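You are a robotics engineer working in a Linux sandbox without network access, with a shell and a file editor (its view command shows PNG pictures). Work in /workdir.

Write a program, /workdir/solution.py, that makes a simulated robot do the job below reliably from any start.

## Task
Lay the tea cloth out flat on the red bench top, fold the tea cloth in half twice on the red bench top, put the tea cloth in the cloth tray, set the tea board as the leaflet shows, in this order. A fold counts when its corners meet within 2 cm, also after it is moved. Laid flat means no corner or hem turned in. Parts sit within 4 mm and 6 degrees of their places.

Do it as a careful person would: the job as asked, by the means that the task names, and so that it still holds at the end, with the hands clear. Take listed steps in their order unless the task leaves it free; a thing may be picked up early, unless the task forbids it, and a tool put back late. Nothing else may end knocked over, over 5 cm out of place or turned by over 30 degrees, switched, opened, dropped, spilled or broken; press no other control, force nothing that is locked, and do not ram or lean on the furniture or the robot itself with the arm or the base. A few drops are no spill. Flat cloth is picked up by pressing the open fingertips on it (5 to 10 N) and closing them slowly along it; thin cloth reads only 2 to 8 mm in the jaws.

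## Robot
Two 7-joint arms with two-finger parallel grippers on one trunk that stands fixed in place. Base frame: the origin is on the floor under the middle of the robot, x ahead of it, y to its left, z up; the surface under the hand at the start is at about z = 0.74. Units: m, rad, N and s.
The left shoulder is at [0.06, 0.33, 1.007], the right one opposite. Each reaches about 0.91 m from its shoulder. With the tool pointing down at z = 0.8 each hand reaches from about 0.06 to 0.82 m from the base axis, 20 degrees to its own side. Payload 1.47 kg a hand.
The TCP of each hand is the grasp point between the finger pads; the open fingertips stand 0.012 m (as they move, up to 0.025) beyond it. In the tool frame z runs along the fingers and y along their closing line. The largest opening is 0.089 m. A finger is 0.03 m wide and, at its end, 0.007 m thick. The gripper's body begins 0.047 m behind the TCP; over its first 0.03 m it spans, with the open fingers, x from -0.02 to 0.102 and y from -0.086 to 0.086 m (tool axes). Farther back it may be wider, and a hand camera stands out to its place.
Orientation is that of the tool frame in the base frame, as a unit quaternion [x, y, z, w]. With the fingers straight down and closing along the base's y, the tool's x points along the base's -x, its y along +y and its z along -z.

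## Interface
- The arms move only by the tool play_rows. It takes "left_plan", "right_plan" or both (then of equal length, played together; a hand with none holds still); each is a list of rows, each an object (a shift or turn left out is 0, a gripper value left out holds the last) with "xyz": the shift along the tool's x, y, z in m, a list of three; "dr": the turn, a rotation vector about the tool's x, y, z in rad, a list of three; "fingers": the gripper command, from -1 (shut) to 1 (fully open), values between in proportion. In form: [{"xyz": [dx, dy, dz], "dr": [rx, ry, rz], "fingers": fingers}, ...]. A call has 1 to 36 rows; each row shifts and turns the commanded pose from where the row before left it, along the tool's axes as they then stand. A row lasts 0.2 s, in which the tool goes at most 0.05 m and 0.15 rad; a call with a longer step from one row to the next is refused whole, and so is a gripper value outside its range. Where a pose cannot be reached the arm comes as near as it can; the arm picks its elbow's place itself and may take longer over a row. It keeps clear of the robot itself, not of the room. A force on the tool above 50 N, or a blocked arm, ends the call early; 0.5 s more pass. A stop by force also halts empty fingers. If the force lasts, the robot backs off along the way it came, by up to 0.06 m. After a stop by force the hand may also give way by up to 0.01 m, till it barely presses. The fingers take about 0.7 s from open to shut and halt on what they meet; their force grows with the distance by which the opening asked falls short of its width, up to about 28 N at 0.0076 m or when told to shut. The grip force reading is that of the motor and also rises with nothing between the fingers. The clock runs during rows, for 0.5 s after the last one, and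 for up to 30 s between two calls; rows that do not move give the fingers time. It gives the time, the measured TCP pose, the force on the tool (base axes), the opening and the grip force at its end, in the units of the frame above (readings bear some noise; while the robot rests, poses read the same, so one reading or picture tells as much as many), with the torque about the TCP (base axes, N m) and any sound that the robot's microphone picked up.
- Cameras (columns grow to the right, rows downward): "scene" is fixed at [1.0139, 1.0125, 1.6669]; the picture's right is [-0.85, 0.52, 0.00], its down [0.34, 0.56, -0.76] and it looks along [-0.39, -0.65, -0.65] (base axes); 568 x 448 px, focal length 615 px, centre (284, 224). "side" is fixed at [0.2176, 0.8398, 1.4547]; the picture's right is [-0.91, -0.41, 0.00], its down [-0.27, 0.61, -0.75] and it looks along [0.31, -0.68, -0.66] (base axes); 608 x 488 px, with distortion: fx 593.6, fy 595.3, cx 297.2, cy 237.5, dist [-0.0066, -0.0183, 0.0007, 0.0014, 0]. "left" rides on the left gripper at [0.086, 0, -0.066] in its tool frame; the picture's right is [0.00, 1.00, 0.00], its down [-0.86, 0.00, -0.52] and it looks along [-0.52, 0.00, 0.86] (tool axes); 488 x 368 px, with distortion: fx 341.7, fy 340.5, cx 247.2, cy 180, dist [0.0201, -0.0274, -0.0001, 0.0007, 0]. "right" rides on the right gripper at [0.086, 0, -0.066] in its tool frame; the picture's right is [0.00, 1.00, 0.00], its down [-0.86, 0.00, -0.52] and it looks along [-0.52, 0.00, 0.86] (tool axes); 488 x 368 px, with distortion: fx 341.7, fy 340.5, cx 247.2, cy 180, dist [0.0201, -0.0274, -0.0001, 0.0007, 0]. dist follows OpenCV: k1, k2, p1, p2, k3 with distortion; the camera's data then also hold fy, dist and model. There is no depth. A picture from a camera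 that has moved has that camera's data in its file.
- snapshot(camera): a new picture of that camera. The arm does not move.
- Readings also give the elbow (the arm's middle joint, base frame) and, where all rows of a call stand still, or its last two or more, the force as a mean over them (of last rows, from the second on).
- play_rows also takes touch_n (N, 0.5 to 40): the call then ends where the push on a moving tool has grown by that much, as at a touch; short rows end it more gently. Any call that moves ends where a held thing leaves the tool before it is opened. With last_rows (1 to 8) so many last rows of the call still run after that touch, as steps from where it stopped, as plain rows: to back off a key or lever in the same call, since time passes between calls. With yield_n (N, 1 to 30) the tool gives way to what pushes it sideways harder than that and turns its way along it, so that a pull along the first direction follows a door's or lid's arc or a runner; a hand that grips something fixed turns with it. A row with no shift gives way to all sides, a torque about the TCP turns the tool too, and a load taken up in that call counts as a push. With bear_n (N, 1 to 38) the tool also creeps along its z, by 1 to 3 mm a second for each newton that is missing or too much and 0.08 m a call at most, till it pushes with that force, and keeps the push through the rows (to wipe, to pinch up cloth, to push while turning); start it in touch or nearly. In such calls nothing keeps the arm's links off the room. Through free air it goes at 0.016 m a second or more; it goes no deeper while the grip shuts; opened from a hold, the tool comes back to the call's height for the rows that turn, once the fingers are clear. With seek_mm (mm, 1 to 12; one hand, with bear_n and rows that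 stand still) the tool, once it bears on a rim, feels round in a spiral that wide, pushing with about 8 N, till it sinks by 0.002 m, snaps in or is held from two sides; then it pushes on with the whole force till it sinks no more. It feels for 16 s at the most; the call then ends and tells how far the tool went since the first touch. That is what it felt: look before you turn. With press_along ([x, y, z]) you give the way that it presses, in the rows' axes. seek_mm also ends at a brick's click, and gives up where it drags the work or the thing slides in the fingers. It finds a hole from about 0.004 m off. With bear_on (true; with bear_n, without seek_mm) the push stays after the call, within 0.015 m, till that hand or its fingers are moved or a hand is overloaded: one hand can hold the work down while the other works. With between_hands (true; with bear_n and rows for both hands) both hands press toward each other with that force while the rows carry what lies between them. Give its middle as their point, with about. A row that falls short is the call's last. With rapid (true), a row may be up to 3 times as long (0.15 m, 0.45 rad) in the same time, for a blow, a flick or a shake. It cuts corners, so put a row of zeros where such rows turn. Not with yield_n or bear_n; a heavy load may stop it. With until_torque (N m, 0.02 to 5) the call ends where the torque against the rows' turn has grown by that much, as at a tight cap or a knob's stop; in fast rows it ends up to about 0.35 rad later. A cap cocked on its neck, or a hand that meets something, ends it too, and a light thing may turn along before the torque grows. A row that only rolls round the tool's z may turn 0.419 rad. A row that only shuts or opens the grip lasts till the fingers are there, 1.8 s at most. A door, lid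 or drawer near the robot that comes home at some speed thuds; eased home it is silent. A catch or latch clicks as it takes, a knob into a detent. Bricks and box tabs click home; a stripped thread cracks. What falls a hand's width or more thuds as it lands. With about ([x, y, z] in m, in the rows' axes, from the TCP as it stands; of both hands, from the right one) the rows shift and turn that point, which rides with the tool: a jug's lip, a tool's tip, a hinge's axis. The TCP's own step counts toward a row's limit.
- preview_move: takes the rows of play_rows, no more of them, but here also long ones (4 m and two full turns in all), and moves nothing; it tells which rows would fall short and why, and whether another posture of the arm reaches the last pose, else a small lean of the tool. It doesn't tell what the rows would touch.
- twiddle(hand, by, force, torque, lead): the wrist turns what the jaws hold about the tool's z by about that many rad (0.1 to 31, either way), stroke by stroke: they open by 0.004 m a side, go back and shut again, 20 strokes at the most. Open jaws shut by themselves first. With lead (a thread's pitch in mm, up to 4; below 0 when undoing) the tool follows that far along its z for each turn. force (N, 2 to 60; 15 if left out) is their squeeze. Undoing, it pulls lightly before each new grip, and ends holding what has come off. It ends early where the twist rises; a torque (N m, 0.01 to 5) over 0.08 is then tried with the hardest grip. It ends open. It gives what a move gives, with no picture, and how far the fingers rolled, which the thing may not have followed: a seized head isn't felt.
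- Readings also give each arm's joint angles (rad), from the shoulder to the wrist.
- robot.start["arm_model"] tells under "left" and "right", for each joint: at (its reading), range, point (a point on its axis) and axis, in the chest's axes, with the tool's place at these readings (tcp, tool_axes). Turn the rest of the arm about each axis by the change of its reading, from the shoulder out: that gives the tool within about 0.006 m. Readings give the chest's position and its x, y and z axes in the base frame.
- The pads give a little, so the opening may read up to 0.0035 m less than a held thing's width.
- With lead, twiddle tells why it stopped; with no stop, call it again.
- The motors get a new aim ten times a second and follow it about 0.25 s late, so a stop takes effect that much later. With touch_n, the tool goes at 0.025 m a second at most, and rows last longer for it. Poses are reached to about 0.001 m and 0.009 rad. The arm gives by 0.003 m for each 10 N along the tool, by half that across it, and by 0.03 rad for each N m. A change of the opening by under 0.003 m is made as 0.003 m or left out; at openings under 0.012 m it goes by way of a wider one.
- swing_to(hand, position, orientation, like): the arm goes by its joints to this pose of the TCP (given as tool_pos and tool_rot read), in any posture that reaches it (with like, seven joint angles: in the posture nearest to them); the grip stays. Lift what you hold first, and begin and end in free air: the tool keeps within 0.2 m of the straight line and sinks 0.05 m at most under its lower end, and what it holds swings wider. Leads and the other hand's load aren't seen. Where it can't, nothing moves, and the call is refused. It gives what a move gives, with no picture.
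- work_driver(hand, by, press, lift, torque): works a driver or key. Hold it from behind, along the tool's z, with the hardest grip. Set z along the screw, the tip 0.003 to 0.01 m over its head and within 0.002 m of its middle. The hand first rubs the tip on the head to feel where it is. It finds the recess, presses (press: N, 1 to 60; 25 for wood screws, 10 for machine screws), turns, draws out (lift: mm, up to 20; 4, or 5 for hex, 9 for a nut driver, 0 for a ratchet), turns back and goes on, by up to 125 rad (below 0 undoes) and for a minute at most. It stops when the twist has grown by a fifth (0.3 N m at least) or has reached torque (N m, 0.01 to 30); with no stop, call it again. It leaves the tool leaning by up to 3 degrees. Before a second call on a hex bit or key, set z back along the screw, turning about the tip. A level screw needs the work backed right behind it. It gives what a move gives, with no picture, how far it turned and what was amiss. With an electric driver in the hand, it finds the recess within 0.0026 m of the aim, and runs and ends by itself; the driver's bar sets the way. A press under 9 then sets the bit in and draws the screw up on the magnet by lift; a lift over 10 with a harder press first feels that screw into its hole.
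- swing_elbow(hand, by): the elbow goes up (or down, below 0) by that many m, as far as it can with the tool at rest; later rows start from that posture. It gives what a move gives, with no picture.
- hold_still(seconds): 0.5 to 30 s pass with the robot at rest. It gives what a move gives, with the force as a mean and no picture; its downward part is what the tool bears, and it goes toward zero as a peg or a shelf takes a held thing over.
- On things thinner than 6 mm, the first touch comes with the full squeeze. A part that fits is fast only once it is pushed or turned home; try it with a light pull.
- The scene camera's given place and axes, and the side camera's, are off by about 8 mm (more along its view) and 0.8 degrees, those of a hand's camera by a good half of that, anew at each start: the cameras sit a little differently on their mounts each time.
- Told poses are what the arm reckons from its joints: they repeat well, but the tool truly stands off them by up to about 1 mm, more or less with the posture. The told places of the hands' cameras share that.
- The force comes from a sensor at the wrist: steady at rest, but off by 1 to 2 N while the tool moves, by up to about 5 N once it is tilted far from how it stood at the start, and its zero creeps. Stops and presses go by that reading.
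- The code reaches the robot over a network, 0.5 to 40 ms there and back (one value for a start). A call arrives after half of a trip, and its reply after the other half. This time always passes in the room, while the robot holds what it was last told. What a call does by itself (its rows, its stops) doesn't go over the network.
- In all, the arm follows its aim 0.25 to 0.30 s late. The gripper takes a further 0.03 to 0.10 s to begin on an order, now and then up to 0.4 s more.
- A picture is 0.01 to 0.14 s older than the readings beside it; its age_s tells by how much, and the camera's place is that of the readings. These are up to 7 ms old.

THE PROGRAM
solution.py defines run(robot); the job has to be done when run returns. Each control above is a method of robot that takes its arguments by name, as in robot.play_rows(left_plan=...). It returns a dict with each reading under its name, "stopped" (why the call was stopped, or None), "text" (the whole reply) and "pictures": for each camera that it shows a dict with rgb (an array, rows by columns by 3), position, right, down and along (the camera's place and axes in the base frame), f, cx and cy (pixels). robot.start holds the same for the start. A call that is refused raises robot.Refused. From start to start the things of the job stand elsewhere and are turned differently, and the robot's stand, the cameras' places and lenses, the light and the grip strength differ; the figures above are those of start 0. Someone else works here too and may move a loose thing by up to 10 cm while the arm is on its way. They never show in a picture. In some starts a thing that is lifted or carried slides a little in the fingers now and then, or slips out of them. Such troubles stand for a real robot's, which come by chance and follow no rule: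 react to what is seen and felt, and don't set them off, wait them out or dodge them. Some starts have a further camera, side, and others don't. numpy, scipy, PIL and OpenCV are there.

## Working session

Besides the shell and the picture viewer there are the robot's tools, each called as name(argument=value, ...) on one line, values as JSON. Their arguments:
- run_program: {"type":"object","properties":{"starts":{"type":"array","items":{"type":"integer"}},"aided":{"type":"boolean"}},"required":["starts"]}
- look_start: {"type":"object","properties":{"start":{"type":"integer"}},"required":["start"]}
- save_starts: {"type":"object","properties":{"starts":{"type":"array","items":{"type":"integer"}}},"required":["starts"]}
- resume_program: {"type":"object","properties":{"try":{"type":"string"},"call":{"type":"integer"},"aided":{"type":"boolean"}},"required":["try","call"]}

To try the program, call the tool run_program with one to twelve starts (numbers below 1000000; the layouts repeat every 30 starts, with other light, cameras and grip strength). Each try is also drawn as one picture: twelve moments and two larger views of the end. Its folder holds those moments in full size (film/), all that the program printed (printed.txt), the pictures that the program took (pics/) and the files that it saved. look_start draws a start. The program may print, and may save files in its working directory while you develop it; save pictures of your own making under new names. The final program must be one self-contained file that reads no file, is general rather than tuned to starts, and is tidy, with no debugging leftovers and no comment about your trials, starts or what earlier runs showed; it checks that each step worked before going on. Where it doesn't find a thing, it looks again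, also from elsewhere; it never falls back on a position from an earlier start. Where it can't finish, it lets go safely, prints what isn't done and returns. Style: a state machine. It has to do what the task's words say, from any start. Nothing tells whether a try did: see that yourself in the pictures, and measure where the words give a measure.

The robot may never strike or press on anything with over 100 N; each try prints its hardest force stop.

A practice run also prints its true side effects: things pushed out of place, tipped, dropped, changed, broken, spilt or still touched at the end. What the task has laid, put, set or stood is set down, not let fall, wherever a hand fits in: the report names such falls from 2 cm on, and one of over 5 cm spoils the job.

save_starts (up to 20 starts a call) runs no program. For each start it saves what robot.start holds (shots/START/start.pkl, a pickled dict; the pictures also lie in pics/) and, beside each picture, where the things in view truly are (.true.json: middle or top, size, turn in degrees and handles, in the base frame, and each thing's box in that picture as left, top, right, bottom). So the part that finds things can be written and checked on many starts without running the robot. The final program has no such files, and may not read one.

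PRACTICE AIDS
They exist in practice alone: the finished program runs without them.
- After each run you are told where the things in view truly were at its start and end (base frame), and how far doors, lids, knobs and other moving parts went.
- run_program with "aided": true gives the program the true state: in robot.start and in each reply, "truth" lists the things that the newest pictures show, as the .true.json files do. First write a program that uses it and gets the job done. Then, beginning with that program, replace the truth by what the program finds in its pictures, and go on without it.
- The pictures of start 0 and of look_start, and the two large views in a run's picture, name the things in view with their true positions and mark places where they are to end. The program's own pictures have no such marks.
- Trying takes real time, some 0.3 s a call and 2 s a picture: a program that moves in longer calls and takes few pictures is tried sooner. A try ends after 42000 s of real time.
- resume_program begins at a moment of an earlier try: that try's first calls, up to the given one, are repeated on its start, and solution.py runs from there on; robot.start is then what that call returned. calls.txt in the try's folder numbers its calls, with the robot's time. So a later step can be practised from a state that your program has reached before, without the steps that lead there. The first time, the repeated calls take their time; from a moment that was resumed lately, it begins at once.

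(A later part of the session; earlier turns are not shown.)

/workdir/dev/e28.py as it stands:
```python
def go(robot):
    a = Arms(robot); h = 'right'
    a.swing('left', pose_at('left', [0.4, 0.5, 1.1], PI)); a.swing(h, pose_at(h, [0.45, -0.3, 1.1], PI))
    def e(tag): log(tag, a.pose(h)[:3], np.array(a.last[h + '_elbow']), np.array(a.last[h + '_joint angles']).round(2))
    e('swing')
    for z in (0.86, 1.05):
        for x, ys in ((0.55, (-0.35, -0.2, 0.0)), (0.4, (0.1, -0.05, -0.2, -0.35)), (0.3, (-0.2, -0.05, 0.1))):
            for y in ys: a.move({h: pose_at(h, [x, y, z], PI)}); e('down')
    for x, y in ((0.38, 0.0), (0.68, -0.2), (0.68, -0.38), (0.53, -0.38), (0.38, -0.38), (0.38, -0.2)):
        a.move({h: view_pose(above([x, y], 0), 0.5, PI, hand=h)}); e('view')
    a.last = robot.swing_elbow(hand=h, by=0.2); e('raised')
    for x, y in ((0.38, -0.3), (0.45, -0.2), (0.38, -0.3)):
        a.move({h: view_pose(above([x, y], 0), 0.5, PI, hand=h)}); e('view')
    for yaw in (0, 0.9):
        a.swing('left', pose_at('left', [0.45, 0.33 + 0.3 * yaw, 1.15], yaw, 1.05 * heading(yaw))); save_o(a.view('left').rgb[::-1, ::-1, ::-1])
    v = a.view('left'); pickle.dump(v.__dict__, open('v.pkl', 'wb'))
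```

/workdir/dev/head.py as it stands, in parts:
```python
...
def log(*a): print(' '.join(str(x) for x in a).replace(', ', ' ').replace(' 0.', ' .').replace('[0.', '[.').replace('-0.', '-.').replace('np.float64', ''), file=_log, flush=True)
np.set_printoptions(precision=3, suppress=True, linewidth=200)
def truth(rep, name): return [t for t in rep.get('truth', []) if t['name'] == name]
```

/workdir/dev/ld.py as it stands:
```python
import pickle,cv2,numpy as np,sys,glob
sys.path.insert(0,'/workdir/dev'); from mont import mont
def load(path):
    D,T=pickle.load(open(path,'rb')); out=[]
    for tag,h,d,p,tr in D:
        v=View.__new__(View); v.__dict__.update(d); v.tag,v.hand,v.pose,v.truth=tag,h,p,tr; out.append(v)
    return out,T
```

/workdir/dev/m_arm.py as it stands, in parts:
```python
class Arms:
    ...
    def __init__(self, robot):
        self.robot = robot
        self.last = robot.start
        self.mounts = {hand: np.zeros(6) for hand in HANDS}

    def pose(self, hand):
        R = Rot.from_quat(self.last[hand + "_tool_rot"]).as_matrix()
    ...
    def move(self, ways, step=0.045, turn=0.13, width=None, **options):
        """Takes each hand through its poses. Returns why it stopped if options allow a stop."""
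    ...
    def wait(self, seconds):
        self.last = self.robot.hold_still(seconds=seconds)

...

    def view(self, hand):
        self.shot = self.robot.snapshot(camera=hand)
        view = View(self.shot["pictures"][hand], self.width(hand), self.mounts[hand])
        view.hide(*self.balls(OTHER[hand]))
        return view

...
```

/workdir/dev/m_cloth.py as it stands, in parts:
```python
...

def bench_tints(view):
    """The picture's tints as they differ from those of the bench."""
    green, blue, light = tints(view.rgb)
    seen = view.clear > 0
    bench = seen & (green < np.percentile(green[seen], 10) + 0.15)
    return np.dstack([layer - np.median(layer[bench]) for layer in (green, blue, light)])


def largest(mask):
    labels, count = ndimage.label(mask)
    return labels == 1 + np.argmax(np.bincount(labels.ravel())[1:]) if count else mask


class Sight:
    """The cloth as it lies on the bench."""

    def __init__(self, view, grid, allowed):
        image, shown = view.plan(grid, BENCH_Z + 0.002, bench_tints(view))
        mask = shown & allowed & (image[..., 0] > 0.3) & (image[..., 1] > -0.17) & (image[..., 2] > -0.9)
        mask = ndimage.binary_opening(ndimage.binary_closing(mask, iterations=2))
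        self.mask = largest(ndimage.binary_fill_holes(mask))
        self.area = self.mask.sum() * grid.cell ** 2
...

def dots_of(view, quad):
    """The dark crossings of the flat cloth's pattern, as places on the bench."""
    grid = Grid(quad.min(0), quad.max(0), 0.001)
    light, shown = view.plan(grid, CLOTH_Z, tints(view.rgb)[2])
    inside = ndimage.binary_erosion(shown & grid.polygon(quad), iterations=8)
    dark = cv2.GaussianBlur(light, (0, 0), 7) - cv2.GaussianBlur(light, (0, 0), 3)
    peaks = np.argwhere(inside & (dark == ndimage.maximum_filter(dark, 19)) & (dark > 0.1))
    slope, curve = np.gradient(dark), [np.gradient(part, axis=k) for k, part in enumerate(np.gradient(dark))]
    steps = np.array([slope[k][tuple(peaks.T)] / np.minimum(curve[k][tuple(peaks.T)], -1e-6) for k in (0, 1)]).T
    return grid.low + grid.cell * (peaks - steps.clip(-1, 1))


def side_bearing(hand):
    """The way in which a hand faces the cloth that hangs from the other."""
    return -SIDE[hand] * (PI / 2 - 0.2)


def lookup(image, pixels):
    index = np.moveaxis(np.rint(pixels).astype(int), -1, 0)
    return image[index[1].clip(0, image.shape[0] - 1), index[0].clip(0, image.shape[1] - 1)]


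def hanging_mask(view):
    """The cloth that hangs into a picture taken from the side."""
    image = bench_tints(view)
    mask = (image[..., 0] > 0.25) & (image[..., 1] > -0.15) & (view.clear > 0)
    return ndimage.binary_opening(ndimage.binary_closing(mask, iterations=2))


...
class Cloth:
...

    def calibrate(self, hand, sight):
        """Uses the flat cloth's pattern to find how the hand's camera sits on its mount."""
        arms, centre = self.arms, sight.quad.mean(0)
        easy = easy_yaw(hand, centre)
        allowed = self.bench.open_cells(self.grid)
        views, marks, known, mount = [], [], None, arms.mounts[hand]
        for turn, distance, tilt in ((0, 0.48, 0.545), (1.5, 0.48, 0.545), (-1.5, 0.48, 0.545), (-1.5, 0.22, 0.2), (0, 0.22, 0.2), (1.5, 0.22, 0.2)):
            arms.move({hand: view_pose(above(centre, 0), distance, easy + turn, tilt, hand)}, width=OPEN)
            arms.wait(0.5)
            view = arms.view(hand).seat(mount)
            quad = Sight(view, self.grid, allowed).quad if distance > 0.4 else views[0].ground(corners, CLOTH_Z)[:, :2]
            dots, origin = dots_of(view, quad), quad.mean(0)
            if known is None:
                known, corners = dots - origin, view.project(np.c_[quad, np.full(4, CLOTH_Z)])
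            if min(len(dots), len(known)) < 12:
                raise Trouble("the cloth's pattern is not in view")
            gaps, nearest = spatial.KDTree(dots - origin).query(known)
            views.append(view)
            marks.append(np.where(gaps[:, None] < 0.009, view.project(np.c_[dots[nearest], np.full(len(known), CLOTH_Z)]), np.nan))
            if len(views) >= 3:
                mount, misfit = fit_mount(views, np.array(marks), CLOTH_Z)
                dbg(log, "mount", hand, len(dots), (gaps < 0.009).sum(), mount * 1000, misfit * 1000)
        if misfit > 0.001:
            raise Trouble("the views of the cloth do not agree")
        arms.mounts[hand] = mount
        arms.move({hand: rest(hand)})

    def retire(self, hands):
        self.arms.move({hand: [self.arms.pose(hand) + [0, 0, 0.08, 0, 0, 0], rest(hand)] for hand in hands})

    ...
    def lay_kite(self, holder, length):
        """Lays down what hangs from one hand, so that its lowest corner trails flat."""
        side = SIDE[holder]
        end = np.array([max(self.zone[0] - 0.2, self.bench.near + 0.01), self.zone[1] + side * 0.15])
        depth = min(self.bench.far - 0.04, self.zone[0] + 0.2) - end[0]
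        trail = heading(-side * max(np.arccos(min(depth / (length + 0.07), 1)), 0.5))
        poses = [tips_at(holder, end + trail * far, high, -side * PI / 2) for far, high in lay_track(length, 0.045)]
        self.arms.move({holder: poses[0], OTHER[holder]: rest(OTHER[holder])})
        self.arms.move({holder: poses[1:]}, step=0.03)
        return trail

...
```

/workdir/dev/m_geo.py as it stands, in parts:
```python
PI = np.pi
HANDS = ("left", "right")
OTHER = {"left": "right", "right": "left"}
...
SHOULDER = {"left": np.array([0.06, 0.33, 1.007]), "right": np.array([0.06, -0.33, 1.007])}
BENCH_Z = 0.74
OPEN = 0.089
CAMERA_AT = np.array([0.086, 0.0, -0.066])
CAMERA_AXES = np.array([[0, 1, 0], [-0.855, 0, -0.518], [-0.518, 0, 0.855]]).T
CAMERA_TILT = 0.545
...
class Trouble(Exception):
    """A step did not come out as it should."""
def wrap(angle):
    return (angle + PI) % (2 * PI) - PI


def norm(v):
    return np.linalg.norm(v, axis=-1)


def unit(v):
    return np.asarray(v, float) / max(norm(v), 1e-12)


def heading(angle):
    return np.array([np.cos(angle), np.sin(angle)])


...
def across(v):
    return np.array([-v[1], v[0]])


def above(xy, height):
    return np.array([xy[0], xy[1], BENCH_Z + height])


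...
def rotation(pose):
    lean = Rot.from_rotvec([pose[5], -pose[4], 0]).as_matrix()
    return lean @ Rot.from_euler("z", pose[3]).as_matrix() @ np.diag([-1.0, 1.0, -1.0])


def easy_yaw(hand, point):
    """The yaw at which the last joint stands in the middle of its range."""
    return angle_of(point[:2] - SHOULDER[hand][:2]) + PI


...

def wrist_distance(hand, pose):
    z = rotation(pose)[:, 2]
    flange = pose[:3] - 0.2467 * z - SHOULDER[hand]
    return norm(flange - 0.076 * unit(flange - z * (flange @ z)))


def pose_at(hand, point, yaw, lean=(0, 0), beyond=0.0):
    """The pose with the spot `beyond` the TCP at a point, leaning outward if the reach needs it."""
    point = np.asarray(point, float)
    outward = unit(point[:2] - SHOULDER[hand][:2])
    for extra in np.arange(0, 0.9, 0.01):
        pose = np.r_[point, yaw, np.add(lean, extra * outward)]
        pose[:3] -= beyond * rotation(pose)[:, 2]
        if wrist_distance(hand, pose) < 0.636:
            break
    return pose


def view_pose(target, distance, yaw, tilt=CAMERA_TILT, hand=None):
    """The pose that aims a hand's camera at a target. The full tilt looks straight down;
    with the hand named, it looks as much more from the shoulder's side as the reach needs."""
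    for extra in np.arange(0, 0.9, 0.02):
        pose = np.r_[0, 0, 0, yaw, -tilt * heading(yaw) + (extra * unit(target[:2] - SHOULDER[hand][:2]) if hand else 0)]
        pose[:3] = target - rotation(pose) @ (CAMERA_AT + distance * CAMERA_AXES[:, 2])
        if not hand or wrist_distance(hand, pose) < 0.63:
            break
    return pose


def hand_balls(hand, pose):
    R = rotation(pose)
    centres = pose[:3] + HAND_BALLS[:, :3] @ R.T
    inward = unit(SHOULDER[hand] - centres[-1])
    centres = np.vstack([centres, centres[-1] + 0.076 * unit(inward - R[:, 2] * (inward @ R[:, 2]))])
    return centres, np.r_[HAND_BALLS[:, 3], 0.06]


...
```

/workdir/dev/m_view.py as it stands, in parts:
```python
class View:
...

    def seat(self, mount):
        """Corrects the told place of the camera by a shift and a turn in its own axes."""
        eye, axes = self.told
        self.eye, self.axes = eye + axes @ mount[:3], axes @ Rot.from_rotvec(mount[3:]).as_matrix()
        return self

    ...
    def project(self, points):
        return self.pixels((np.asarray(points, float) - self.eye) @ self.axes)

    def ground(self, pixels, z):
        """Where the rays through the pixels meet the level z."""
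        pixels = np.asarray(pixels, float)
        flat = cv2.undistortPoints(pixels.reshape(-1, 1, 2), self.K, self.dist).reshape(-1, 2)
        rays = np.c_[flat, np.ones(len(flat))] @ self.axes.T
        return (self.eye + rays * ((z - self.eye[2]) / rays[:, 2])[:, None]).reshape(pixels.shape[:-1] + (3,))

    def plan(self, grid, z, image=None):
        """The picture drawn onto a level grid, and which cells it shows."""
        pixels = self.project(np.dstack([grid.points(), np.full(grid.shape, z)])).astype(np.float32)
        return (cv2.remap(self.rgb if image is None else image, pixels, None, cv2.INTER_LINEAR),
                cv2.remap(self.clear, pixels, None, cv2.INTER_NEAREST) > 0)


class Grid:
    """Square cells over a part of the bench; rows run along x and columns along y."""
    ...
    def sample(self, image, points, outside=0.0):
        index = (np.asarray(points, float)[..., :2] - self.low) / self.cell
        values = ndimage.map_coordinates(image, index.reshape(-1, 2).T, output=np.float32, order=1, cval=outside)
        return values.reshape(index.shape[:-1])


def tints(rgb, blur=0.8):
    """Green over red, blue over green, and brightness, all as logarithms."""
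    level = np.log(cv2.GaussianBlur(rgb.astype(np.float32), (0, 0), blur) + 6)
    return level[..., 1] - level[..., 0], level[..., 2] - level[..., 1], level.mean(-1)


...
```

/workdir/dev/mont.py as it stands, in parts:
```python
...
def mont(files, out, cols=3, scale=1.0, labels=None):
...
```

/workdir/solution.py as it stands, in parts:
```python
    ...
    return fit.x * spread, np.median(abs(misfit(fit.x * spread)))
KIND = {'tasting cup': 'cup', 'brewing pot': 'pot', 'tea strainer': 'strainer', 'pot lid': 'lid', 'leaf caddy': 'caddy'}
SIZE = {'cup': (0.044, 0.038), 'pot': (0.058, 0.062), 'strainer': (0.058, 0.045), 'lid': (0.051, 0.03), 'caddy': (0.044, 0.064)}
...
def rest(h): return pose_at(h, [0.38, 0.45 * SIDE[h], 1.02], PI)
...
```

```bash
cd /workdir
python3 - <<'E'
import re
s=open('dev/m_geo.py').read()
old=s[s.index('def view_pose'):s.index('def hand_balls')]
new='''def view_pose(target, distance, yaw, tilt=CAMERA_TILT, hand=None):
    """The pose that aims a hand's camera at a target. The full tilt looks straight down; with
    the hand named, it looks as much aslant as keeps the wrist in reach and away from the shoulder."""
    outward = unit(target[:2] - SHOULDER[hand][:2]) if hand else 0
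    for extra in sorted(np.arange(-0.6, 0.9, 0.02), key=abs):
        pose = np.r_[0, 0, 0, yaw, extra * outward - tilt * heading(yaw)]
        pose[:3] = target - rotation(pose) @ (CAMERA_AT + distance * CAMERA_AXES[:, 2])
        if not hand or wrist_distance(hand, pose) < 0.63 and norm(flange_of(hand, pose)[:2]) > 0.28:
            break
    return pose


'''
s=s.replace(old,new)
old=s[s.index('def wrist_distance'):s.index('def pose_at')]
new='''def flange_of(hand, pose):
    """Where the last joint is, seen from the shoulder."""
    return pose[:3] - 0.2467 * rotation(pose)[:, 2] - SHOULDER[hand]


def wrist_distance(hand, pose):
    z, flange = rotation(pose)[:, 2], flange_of(hand, pose)
    return norm(flange - 0.076 * unit(flange - z * (flange @ z)))


def reach(hand, xy):
    return norm(np.asarray(xy)[..., :2] - SHOULDER[hand][:2])


'''
s=s.replace(old,new)
s=s.replace('''def above(xy, height):''','''def turned(v, angle):
    return np.asarray(v, float) @ np.array([heading(angle), across(heading(angle))])


def above(xy, height):''')
open('dev/m_geo.py','w').write(s)

s=open('dev/m_view.py').read()
s=s[:s.index('def tints')]+'''def largest(mask):
    labels, count = ndimage.label(mask)
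    return labels == 1 + np.argmax(np.bincount(labels.ravel())[1:]) if count else mask


def falls(profiles, offsets):
    """The offset at which each profile falls most steeply."""
    slope = -np.gradient(profiles, axis=1)
    weights = np.maximum(slope - 0.6 * slope.max(1, keepdims=True), 0) + 1e-9
    return (weights * offsets).sum(1) / weights.sum(1)
'''
s=s.replace('''    def seat(self, mount):''','''    def tints(self):
        """Green over red, blue over green, and brightness, as logarithms less those of the bench."""
        level = np.log(cv2.GaussianBlur(self.rgb.astype(np.float32), (0, 0), 0.8) + 6)
        layers = level[..., 1] - level[..., 0], level[..., 2] - level[..., 1], level.mean(-1)
        seen = self.clear > 0
        bench = seen & (layers[0] < np.percentile(layers[0][seen], 10) + 0.15)
        return np.dstack([layer - np.median(layer[bench]) for layer in layers])

    def seat(self, mount):''')
open('dev/m_view.py','w').write(s)

s=open('dev/m_arm.py').read()
s=s.replace('''        self.mounts = {hand: np.zeros(6) for hand in HANDS}
''','''        self.mounts = {hand: np.zeros(6) for hand in HANDS}
        self.rest = {"left": pose_at("left", [0.38, 0.55, 1.08], PI), "right": pose_at("right", [0.42, -0.35, 1.08], PI)}
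''')
open('dev/m_arm.py','w').write(s)
E
cat > dev/m_bench.py <<'E'
# A kind of part: the radius and height of its rim, its full height, the width and height at which
# it is gripped, and its looks (size, green, blue, hollowness) with the leeway of each.
Kind = namedtuple("Kind", "name count radius rim height width grip looks leeway")
POT = Kind("pot", 1, 0.029, 0.062, 0.062, 0.058, 0.054, (1.02, 0.69, 0.0, 0.65), (0.03, 0.05, 0.05, 0.25))
STRAINER = Kind("strainer", 1, 0.029, 0.045, 0.045, 0.058, 0.052, (1.015, 0.49, 0.11, 0.13), (0.03, 0.04, 0.05, 0.15))
LID = Kind("lid", 1, 0.0255, 0.009, 0.03, 0.017, 0.043, (1.02, 0.65, 0.02, -0.09), (0.03, 0.04, 0.05, 0.08))
CADDY = Kind("caddy", 1, 0.022, 0.064, 0.064, 0.044, 0.056, (0.98, 0.0, -0.3, -0.1), (0.03, 0.2, 0.12, 0.1))
CUP = Kind("cup", 4, 0.022, 0.038, 0.038, 0.044, 0.034, (1.035, 0.7, 0.0, 0.45), (0.03, 0.05, 0.05, 0.18))
KINDS = (POT, STRAINER, LID, CADDY, CUP)

BOARD_SIZE, BOARD_TOP = np.array([0.252, 0.148]), 0.022
TRAY_SIZE, TRAY_TOP = np.array([0.21, 0.21]), 0.018
LEAFLET_SIZE, LEAFLET_TOP = np.array([0.42, 0.193]), 0.27
RECESSES = np.array([  # x and y on the board, and radius
    [-0.048, 0.038, 0.0247], [0.048, 0.038, 0.0228],
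    [-0.096, -0.038, 0.0137], [-0.032, -0.038, 0.0137], [0.032, -0.038, 0.0137], [0.096, -0.038, 0.0137]])
MAP = Grid([0.1, -0.9], [1.0, 1.1], 0.005)
FAN = np.array([heading(angle) for angle in np.arange(0, 2 * PI, PI / 16)])

Part = namedtuple("Part", "kind at doubt")


class Box(namedtuple("Box", "centre yaw size")):
    """A rectangular thing on the bench."""

    def place(self, local):
        return self.centre + turned(local, self.yaw)

    def distance(self, points):
        """How far points are outside it; below 0 within."""
        beyond = abs(turned(points - self.centre, -self.yaw)) - self.size / 2
        return norm(np.maximum(beyond, 0)) + np.minimum(beyond.max(-1), 0)


def find_box(layer, size, least):
    """The rectangle that best covers a marked patch of the map, or None."""
    half = int(norm(size) / 2 / MAP.cell) + 5
    cells = MAP.cell * np.moveaxis(np.mgrid[-half:half + 1, -half:half + 1], 0, -1)
    best, found = least, None
    for yaw in np.radians(np.arange(-135, 45 if size[0] != size[1] else -45, 2)):
        distance = Box(np.zeros(2), yaw, size).distance(cells)
        inside = np.clip(0.5 - distance / MAP.cell, 0, 1)
        around = (1 - inside) * (distance < 0.02)
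        score = cv2.filter2D(layer.astype(np.float32), -1, inside / inside.sum() - 0.5 * around / around.sum())
        if score.max() > best:
            best, found = score.max(), Box(MAP.low + MAP.cell * np.array(np.unravel_index(score.argmax(), score.shape)), yaw, size)
    return found


def colour_maps(views):
    """For each cell of the map, how many views show it, show bare bench, the board's and the tray's wood."""
    maps = np.zeros((4,) + MAP.shape)
    for view in views:
        green, blue, _ = np.moveaxis(view.tints(), -1, 0)
        yellow = green - blue
        bare = (abs(yellow) < 0.2) & (green > -0.2) & (green < 0.28)
        board = (yellow > 0.48) & (blue < -0.14) & (green > 0.24) & (green < 0.45)
        tray = (yellow > 0.22) & (yellow < 0.48) & (green > 0.08) & (green < 0.3)
        for layer, mask, height in zip(maps, (np.ones_like(bare), bare, board, tray), (0, 0, BOARD_TOP, 0.012)):
            image, shown = view.plan(MAP, BENCH_Z + height, mask.astype(np.float32))
            layer += image * shown
    return maps[0], maps[1], maps[2] / np.maximum(maps[0], 1), maps[3] / np.maximum(maps[0], 1)


def fit_circle(grid, image, shown, centre, radius, reaches):
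    """Fits a circle to the places where an image falls off outward. Also returns the share that fits."""
    for far in reaches:
        offsets = np.linspace(-far, far, 25) * grid.cell
        ways = FAN[grid.sample(shown.astype(np.float32), centre + (radius + 3 * grid.cell) * FAN) > 0.99]
        if len(ways) < 12:
            return centre, radius, 0.0
        profiles = grid.sample(image, centre + (radius + offsets[:, None]) * ways[:, None])
        points = centre + (radius + falls(profiles, offsets))[:, None] * ways
        fit = optimize.least_squares(lambda x: (norm(points - x[:2]) - x[2]) / grid.cell, np.r_[centre, radius],
                                     loss="cauchy", f_scale=0.4, x_scale=grid.cell)
        centre, radius = fit.x[:2], fit.x[2]
    return centre, radius, (abs(fit.fun) < 0.7).sum() / len(FAN)


def find_parts(view, base=0.0):
    """The parts that stand upright at a level in a picture, known by their rims."""
    level = BENCH_Z + base + 0.04
    depth = view.eye[2] - level
    corners = view.ground(np.array([[0, 0], [0, 1], [1, 0], [1, 1]]) * view.rgb.shape[1::-1], level)[:, :2]
    grid = Grid(np.maximum(corners.min(0), view.eye[:2] - 1.3 * depth), np.minimum(corners.max(0), view.eye[:2] + 1.3 * depth),
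                max(depth / view.K[0, 0], 0.0008))
    image, shown = view.plan(grid, level, view.tints())
    green, blue, light = np.moveaxis(image, -1, 0)
    pale = light + (green - blue) / 3 - blue
    slope = np.array(np.gradient(cv2.GaussianBlur(pale, (0, 0), 1.0))) * ndimage.binary_erosion(shown, iterations=3)
    slope = (slope / (np.hypot(*slope) + 0.03)).astype(np.float32)
    radii = np.array([kind.radius * depth / (depth + 0.04 - kind.rim) for kind in KINDS])
    scores = []
    for radius in radii / grid.cell:
        steps = np.mgrid[-int(radius) - 4:int(radius) + 5, -int(radius) - 4:int(radius) + 5]
        ring = np.exp(-(np.hypot(*steps) - radius) ** 2 / 2)
        scores.append(-sum(cv2.filter2D(slope[k], -1, ring * steps[k] / radius / ring.sum()) for k in (0, 1)))
    best = np.max(scores, axis=0)
    parts = []
    for cell in np.argwhere((best == ndimage.maximum_filter(best, int(2 * radii.min() / grid.cell))) & (best > 0.33)):
        guess = radii[np.argmax([score[tuple(cell)] for score in scores])]
        centre, radius, share = fit_circle(grid, pale, shown, grid.low + grid.cell * cell, guess, (3.5, 2.5))

        def band(layer, inner, outer):
            return np.median(grid.sample(layer, centre + radius * np.linspace(inner, outer, 4)[:, None, None] * FAN))

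        looks = band(green, 0.6, 0.9), band(blue, 0.6, 0.9), band(pale, 0.88, 0.95) - band(pale, 0.6, 0.75)
        odds = [norm((np.r_[radius / size, looks] - kind.looks) / kind.leeway) for kind, size in zip(KINDS, radii)]
        if share > 0.6 and min(odds) < 4.5:
            kind = KINDS[np.argmin(odds)]
            at = view.ground(view.project(np.r_[centre, level]), BENCH_Z + base + kind.rim)[:2]
            parts.append(Part(kind, at, min(odds) + 8 * (1 - share) + 2 * norm(at - view.eye[:2]) / depth))
    return parts


def board_edges():
    """Points along the edges of the board, and the way outward at each."""
    normals = np.repeat([[1, 0], [-1, 0], [0, 1], [0, -1]], 20, axis=0)
    along = np.tile(np.linspace(-0.9, 0.9, 20), 4)[:, None] * abs(normals[:, ::-1])
    return (normals + along) * BOARD_SIZE / 2, normals


def fit_board(views, board, mount, calibrate):
    """Fits the board to its edges in pictures from above; to calibrate, also the camera's seat on its mount."""
    points, normals = board_edges()
    level = BENCH_Z + BOARD_TOP
    spread = np.r_[0.004, 0.004, 0.008, 0.008, 0.008, 0.008] * calibrate
    state = np.r_[np.zeros(6), board.centre, board.yaw, 0]
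    for far in (0.018, 0.006, 0.004):
        offsets, found = np.linspace(-far, far, 41), []
        for view in views:
            view.seat(mount + state[:6] * spread)
            lines = state[6:8] + turned(points[:, None] + offsets[:, None] * normals[:, None], state[8])
            pixels = view.project(np.dstack([lines, np.full(lines.shape[:2], level)])).astype(np.float32)
            image = cv2.GaussianBlur(view.rgb[..., 1].astype(np.float32), (0, 0), 0.7)
            shown = cv2.remap(view.clear, pixels, None, cv2.INTER_NEAREST).all(1)
            edges = points + falls(cv2.remap(image, pixels, None, cv2.INTER_CUBIC), offsets)[:, None] * normals
            found.append((view, view.project(np.c_[state[6:8] + turned(edges, state[8]), np.full(len(edges), level)]), shown))

        def misfit(x):
            return np.concatenate([
                (((turned(view.seat(mount + x[:6] * spread).ground(pixels, level)[:, :2] - x[6:8], -x[8]) - points) * normals).sum(1)
                 - x[9])[shown] for view, pixels, shown in found])

        state = optimize.least_squares(lambda x: np.r_[misfit(x) / 0.0004, x[:6], x[9] / 0.0005], state, loss="cauchy",
                                       x_scale=np.r_[np.ones(6), 0.003, 0.003, 0.01, 0.001]).x
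    if (abs(misfit(state)) < 0.0008).sum() < 40 * len(views):
        raise Trouble("the board's edges are not where they were expected")
    return Box(state[6:8], state[8], BOARD_SIZE), mount + state[:6] * spread


def recess_darkness(view, board):
    """How much darker the picture is within the recesses than around them."""
    rings = board.place(RECESSES[:, None, None, :2] + (RECESSES[:, 2, None] + [-0.003, 0.004])[..., None, None] * FAN)
    light = lookup(view.tints()[..., 2], view.project(np.concatenate([rings, np.full(rings.shape[:-1] + (1,), BENCH_Z + BOARD_TOP)], -1)))
    return np.median(light[:, 1] - light[:, 0], axis=1)


class Bench:
    """What is known of the bench top and the things on it."""

    def __init__(self, arms):
        self.arms = arms
        self.board = self.tray = self.leaflet = self.heap = None
        self.parts = []

    def survey(self):
        arms, views = self.arms, []
        for number, (x, left, right) in enumerate(((0.38, 0.32, -0.3), (0.68, 0.32, -0.3), (0.68, 0.64, 0.02), (0.38, 0.64, 0.02))):
            poses = {hand: view_pose(above([x, y], 0), 0.5, PI, hand=hand) for hand, y in zip(HANDS, (left, right))}
            arms.move(poses, width=OPEN)
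            views += [arms.view(hand) for hand in HANDS]
        if self.outline(views)[1][0] < -0.58:
            for x in (0.38, 0.66):
                arms.move({"right": view_pose(above([x, -0.56], 0), 0.5, PI, hand="right")})
                views.append(arms.view("right"))
        self.read(views)
        arms.rest["right"] = pose_at("right", [0.4, max(self.ends[0] - 0.04, -0.55), 1.08], PI)
        arms.move(arms.rest)

    def outline(self, views):
        """The bench's near edge, and its ends."""
        bare = largest(ndimage.binary_opening(colour_maps(views)[1] > 0.6, iterations=2))
        rows, columns = np.flatnonzero(bare.sum(1) > 60), np.flatnonzero(bare.sum(0) > 25)
        if not len(rows) or not len(columns):
            raise Trouble("the bench is not in view")
        return MAP.low[0] + MAP.cell * rows[0], MAP.low[1] + MAP.cell * columns[[0, -1]]

    def read(self, views):
        cells = MAP.points()
        seen, bare, board, tray = colour_maps(views)
        self.near, self.ends = self.outline(views)
        self.top = (cells[..., 0] >= self.near) & (cells[..., 1] >= self.ends[0]) & (cells[..., 1] <= self.ends[1])
        taken = self.top & (bare < 0.6)
        found = find_box(board * self.top, BOARD_SIZE, 0.4), find_box(tray * self.top, TRAY_SIZE, 0.25)
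        if None in found:
            raise Trouble("the board or the tray is not in view")
        self.take_board(found[0])
        self.tray = found[1]
        taken &= (self.board.distance(cells) > 0.012) & (self.tray.distance(cells) > 0.012)
        self.leaflet = find_box(taken * np.where(seen > 0, 1.0, 0.5), LEAFLET_SIZE, 0.35) or Box(np.array([2.0, 0]), 0, LEAFLET_SIZE)
        taken &= self.leaflet.distance(cells) > 0.012
        self.parts = []
        for part in sorted((part for view in views for part in find_parts(view)), key=lambda part: part.doubt):
            if (self.near - 0.02 < part.at[0] < 0.88 and self.leaflet.distance(part.at) > 0 and self.board.distance(part.at) > 0
                    and all(norm(part.at - other.at) > 0.035 for other in self.parts)
                    and sum(other.kind is part.kind for other in self.parts) < part.kind.count):
                self.parts.append(part)
                taken &= norm(cells - part.at) > part.kind.radius + 0.008
        self.clutter = ndimage.binary_opening(taken)
        self.heap = largest(self.clutter & (seen > 0) & (cells[..., 0] < 0.86) & (cells[..., 1] < self.ends[1] - 0.15))

    def take_board(self, box):
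        """Keeps a newly seen place of the board, the same way round as before."""
        flip = self.board is not None and np.cos(box.yaw - self.board.yaw) < 0
        self.board = box._replace(yaw=wrap(box.yaw + PI * flip))

    def board_pose(self, distance, turn=0.0, tilt=CAMERA_TILT):
        """A pose with the left camera right over the board."""
        centre = above(self.board.centre, BOARD_TOP)
        pose = view_pose(centre, distance, easy_yaw("left", centre) + turn, tilt)
        pose[:2] += centre[:2] - (pose[:3] + rotation(pose) @ CAMERA_AT)[:2]
        return pose

    def calibrate(self):
        """Finds how the left camera sits on its mount, and which way round the board lies."""
        arms, views = self.arms, []
        for distance, turn, tilt in ((0.42, 0, 0.545), (0.42, 1.5, 0.545), (0.24, 1.5, 0.3),
                                     (0.24, 0, 0.3), (0.24, -1.5, 0.3), (0.42, -1.5, 0.545)):
            arms.move({"left": self.board_pose(distance, turn, tilt)}, width=OPEN)
            views.append(arms.view("left"))
        arms.move({"left": arms.rest["left"]})
        board, arms.mounts["left"] = fit_board(views, self.board, np.zeros(6), True)
        self.board = max((board, board._replace(yaw=wrap(board.yaw + PI))), key=lambda box: recess_darkness(views[0], box).sum())
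E
python3 - <<'E'
s=open('/workdir/dev/m_cloth.py').read()
def cut(s,a,b): return s[:s.index(a)]+s[s.index(b):]
s=cut(s,'def bench_tints','class Sight'); s=cut(s,'def dots_of','def side_bearing'); s=cut(s,'    def calibrate','    def retire')
lk=s[s.index('def lookup'):s.index('def hanging_mask')]; s=s.replace(lk,'')
s=s.replace('bench_tints(view)','view.tints()').replace('rest(hand)','self.arms.rest[hand]').replace('rest(OTHER[holder])','self.arms.rest[OTHER[holder]]')
open('/workdir/dev/m_cloth.py','w').write(s)
open('/workdir/dev/m_view.py','a').write('\n\n'+lk.rstrip()+'\n')
s=open('/workdir/dev/m_arm.py').read()
s=s.replace('''    def view(self, hand):
''','''    def view(self, hand):
        self.wait(0.5)
''')
open('/workdir/dev/m_arm.py','w').write(s)
E
cat > dev/mk.sh <<'E'
#!/bin/bash
cd /workdir/dev; cat head.py m_geo.py m_arm.py m_view.py m_bench.py m_parts.py m_cloth.py x_dbg.py "$@" > ../solution.py; python3 -m py_compile ../solution.py && rm -rf ../__pycache__
python3 /workdir/dev/names.py
E
touch dev/m_parts.py; dev/mk.sh e28.py
cat > /tmp/v6.py <<'E'
exec(open('solution.py').read()); exec(open('dev/ld.py').read())
import time
NAME={'tasting cup': 'cup', 'brewing pot': 'pot', 'tea strainer': 'strainer', 'pot lid': 'lid', 'leaf caddy': 'caddy'}
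out=[]
for s in (107,120,121,123,125,131,135,138,139,146,147,149):
    V,T=load(f'runs/071_start{s}/data.pkl'); b=Bench(None); t0=time.time(); b.read([v for v in V if v.tag=='survey']); W={'truth':T}
    def be(box,n):
        t=truth(W,n); return t and (np.round(1000*(box.centre-t[0]['centre'][:2])),round(np.degrees(wrap(4*(box.yaw-np.radians(t[0]['yaw'])))/4)))
    tb=truth(W,'red bench top')[0]['top']
    errs=[]
    for t in T:
        if t['name'] in NAME:
            d=[(norm(p.at-t['centre'][:2]),p.doubt) for p in b.parts if p.kind.name==NAME[t['name']]]; errs.append('%s %.0f/%.1f'%(NAME[t['name']][:3],1000*min(d)[0],min(d)[1]) if d else NAME[t['name']]+' MISSING')
    print(s,'%.1fs'%(time.time()-t0),'near %.3f'%(b.near-tb[0]+.395),b.ends-tb[1],*be(b.board,'tea board'),*be(b.tray,'cloth tray'),*be(b.leaflet,'leaflet'),'heap',np.round(1000*(MAP.points()[b.heap].mean(0)-truth(W,'tea cloth')[0]['centre'][:2])),'\n    ',*errs)
    B=[v for v in V if v.tag=='board']
    if len(B)==6:
        bd,m=fit_board(B,b.board,np.zeros(6),True); print('    ',m*1000,be(bd,'tea board'),recess_darkness(B[0],bd),recess_darkness(B[0],bd._replace(yaw=bd.yaw+PI)).round(2), (fit_board(B[:1],b.board,m,False)[0].centre-bd.centre)*1000)
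    out.append((np.dstack([b.heap,b.clutter,b.top*.4])[::-1,::-1]*255).astype(np.uint8).copy())
mont(out,'view/a.png',3,1)
E
python3 /tmp/v6.py
```

```text
undefined {'cl', 'truth_world', 'choose_zone', 'st', 'scene', 'clear_zone', 'rect_mask'}
107 2.8s near -0.005 [-0.69   0.695] [-2.  2.] 1 [-1.  2.] 1 [1. 2.] 0 heap [ 7. -7.] 
     pot 5/2.1 cad 8/1.7 cup 6/1.3 cup 6/1.5 cup 6/2.0 cup 4/4.3 str 6/1.2 lid 5/0.6
     [ 0.365 -0.29  -5.433  1.621 -0.048 -6.97 ] (array([-0.,  1.]), 1) [0.474 0.482 0.649 0.625 0.505 0.487] [ 0.03 -0.01 -0.   -0.02 -0.01  0.  ] [-0.075  0.129]
120 2.8s near -0.005 [-0.7  0.7] [2. 6.] 0 [-2.  5.] 1 [-4.  9.] 0 heap [14. -1.] 
     pot 2/2.3 cad 2/1.5 cup 2/3.4 cup 4/1.6 cup 2/3.9 cup 3/2.3 str 3/1.6 lid 3/0.5
     [  5.656   2.396 -12.453  -1.891   5.819  -1.974] (array([-1., -1.]), 0) [0.454 0.414 0.64  0.563 0.421 0.477] [ 0.02 -0.   -0.   -0.01 -0.02  0.01] [-0.156 -0.041]
121 2.7s near -0.005 [-0.7   0.68] [ 5. -3.] 0 [7. 1.] 1 [ 3. -1.] -2 heap [  9. -11.] 
     pot 1/0.9 cad 7/1.9 cup 6/2.7 cup 1/1.3 cup 2/2.5 cup 2/0.5 str 8/2.0 lid 6/0.8
     [-1.328  4.334  5.542 -4.244  5.027  4.369] (array([-1., -2.]), 0) [0.485 0.53  0.638 0.597 0.61  0.448] [ 0.02  0.01 -0.    0.01 -0.01  0.  ] [-0.225 -0.01 ]
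123 2.7s near -0.010 [-0.695  0.68 ] [-2. -4.] -1 [-3. -4.] -1 [-7.  1.] -2 heap [-7. -7.] 
     pot 6/1.8 cad 6/1.8 cup 6/2.6 cup 6/1.0 cup 5/2.1 cup 5/2.3 str 6/4.1 lid 5/0.7
     [-1.817 -4.72  -0.273 -0.215  0.519 -0.213] (array([ 1., -0.]), 0) [0.47  0.551 0.695 0.607 0.602 0.529] [ 0.02  0.01 -0.    0.04  0.   -0.  ] [-0.183  0.15 ]
125 2.7s near -0.005 [-0.695  0.68 ] [ 0. -1.] 1 [0. 1.] 0 [-8. -1.] -2 heap [ 10. -10.] 
     pot 5/1.5 cad 5/1.5 cup 2/0.7 cup 5/1.0 cup 7/0.9 cup 8/2.5 str 6/0.7 lid 2/2.3
     [-3.508 -3.088 -4.4   -1.031  5.956 -0.9  ] (array([ 1., -0.]), 0) [0.415 0.519 0.671 0.681 0.625 0.558] [ 0.03  0.02  0.   -0.   -0.    0.  ] [-0.068 -0.099]
131 2.6s near 0.005 [-0.7  0.7] [10.  2.] 0 [11. -1.] -1 [3. 0.] 2 heap [22. -5.] 
     pot MISSING cad 6/1.4 cup 7/1.2 cup 8/0.8 cup 6/0.8 cup 9/0.8 str 6/1.2 lid 10/1.1
     [ 2.083  3.741  0.225 -8.195 -3.402 -7.968] (array([1., 1.]), 0) [0.433 0.491 0.706 0.611 0.569 0.485] [ 0.03  0.01 -0.    0.    0.02 -0.  ] [ 0.096 -0.177]
135 2.7s near -0.010 [-0.695  0.7  ] [-3.  1.] 0 [-1. -1.] -1 [-1. -2.] 0 heap [ -4. -12.] 
     pot 2/1.5 cad 2/1.3 cup 7/2.3 cup 1/0.6 cup 3/1.9 cup 1/2.3 str 1/1.9 lid 2/0.7
     [ -2.71   -2.779   3.038   1.034   4.154 -10.789] (array([-0.,  1.]), 0) [0.459 0.593 0.688 0.627 0.571 0.539] [ 0.04  0.01 -0.    0.    0.01  0.  ] [ 0.087 -0.093]
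138 2.7s near -0.005 [-0.61   0.695] [-2. -2.] 1 [5. 1.] 1 [6. 1.] 1 heap [19. -6.] 
     pot 7/2.4 cad 7/1.2 cup 8/0.5 cup 7/3.8 cup 9/2.6 cup 8/2.1 str 8/1.7 lid 9/1.0
     [-1.848 -1.016  5.099 -0.678 -0.845 -3.44 ] (array([ 0., -0.]), 0) [0.406 0.464 0.707 0.577 0.574 0.517] [ 0.03  0.   -0.   -0.01 -0.01 -0.  ] [-0.047  0.033]
139 2.2s near 0.000 [-0.695  0.635] [1. 6.] 0 [2. 4.] 0 heap [7. 1.] 
     pot 8/4.3 cad 5/1.8 cup 4/1.3 cup 6/1.8 cup 6/0.6 cup 4/0.9 str 6/1.9 lid 4/2.3
146 2.8s near -0.005 [-0.69   0.705] [4. 5.] 0 [1. 6.] 1 [1. 4.] 2 heap [11. -1.] 
     pot 7/2.3 cad 9/1.2 cup 5/4.4 cup 9/1.0 cup 9/2.6 cup 10/1.8 str 8/1.2 lid 9/1.1
     [ 6.243  1.129 -5.24   3.708  4.882 -4.226] (array([ 1., -1.]), 0) [0.419 0.41  0.526 0.512 0.492 0.418] [ 0.02  0.    0.    0.   -0.01  0.  ] [ 0.081 -0.093]
147 2.9s near -0.005 [-0.7   0.68] [3. 5.] 1 [4. 5.] -1 [1. 3.] -1 heap [ 17. -12.] 
     pot 1/2.1 cad 6/1.7 cup 2/2.5 cup 6/1.1 cup 0/1.8 cup 5/2.1 str 5/2.8 lid 6/1.2
     [ 2.543  4.696  1.53   1.171  1.832 -4.342] (array([ 0., -0.]), 1) [0.407 0.496 0.678 0.658 0.601 0.554] [0.03 0.01 0.   0.02 0.   0.  ] [0.123 0.026]
149 3.4s near -0.010 [-0.61   0.705] [1. 1.] -1 [-1.  3.] -2 [-9. -0.] -3 heap [  9. -10.] 
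     pot 10/2.2 cad 6/1.9 cup 6/1.2 cup 10/3.3 cup 7/1.8 cup 7/1.1 str 7/1.1 lid 6/1.5
     [ 0.444  0.023  6.451 -2.434  7.994 -6.937] (array([ 1., -1.]), 1) [0.44  0.448 0.537 0.539 0.557 0.488] [ 0.02  0.01 -0.   -0.   -0.02  0.01] [0.157 0.045]
```

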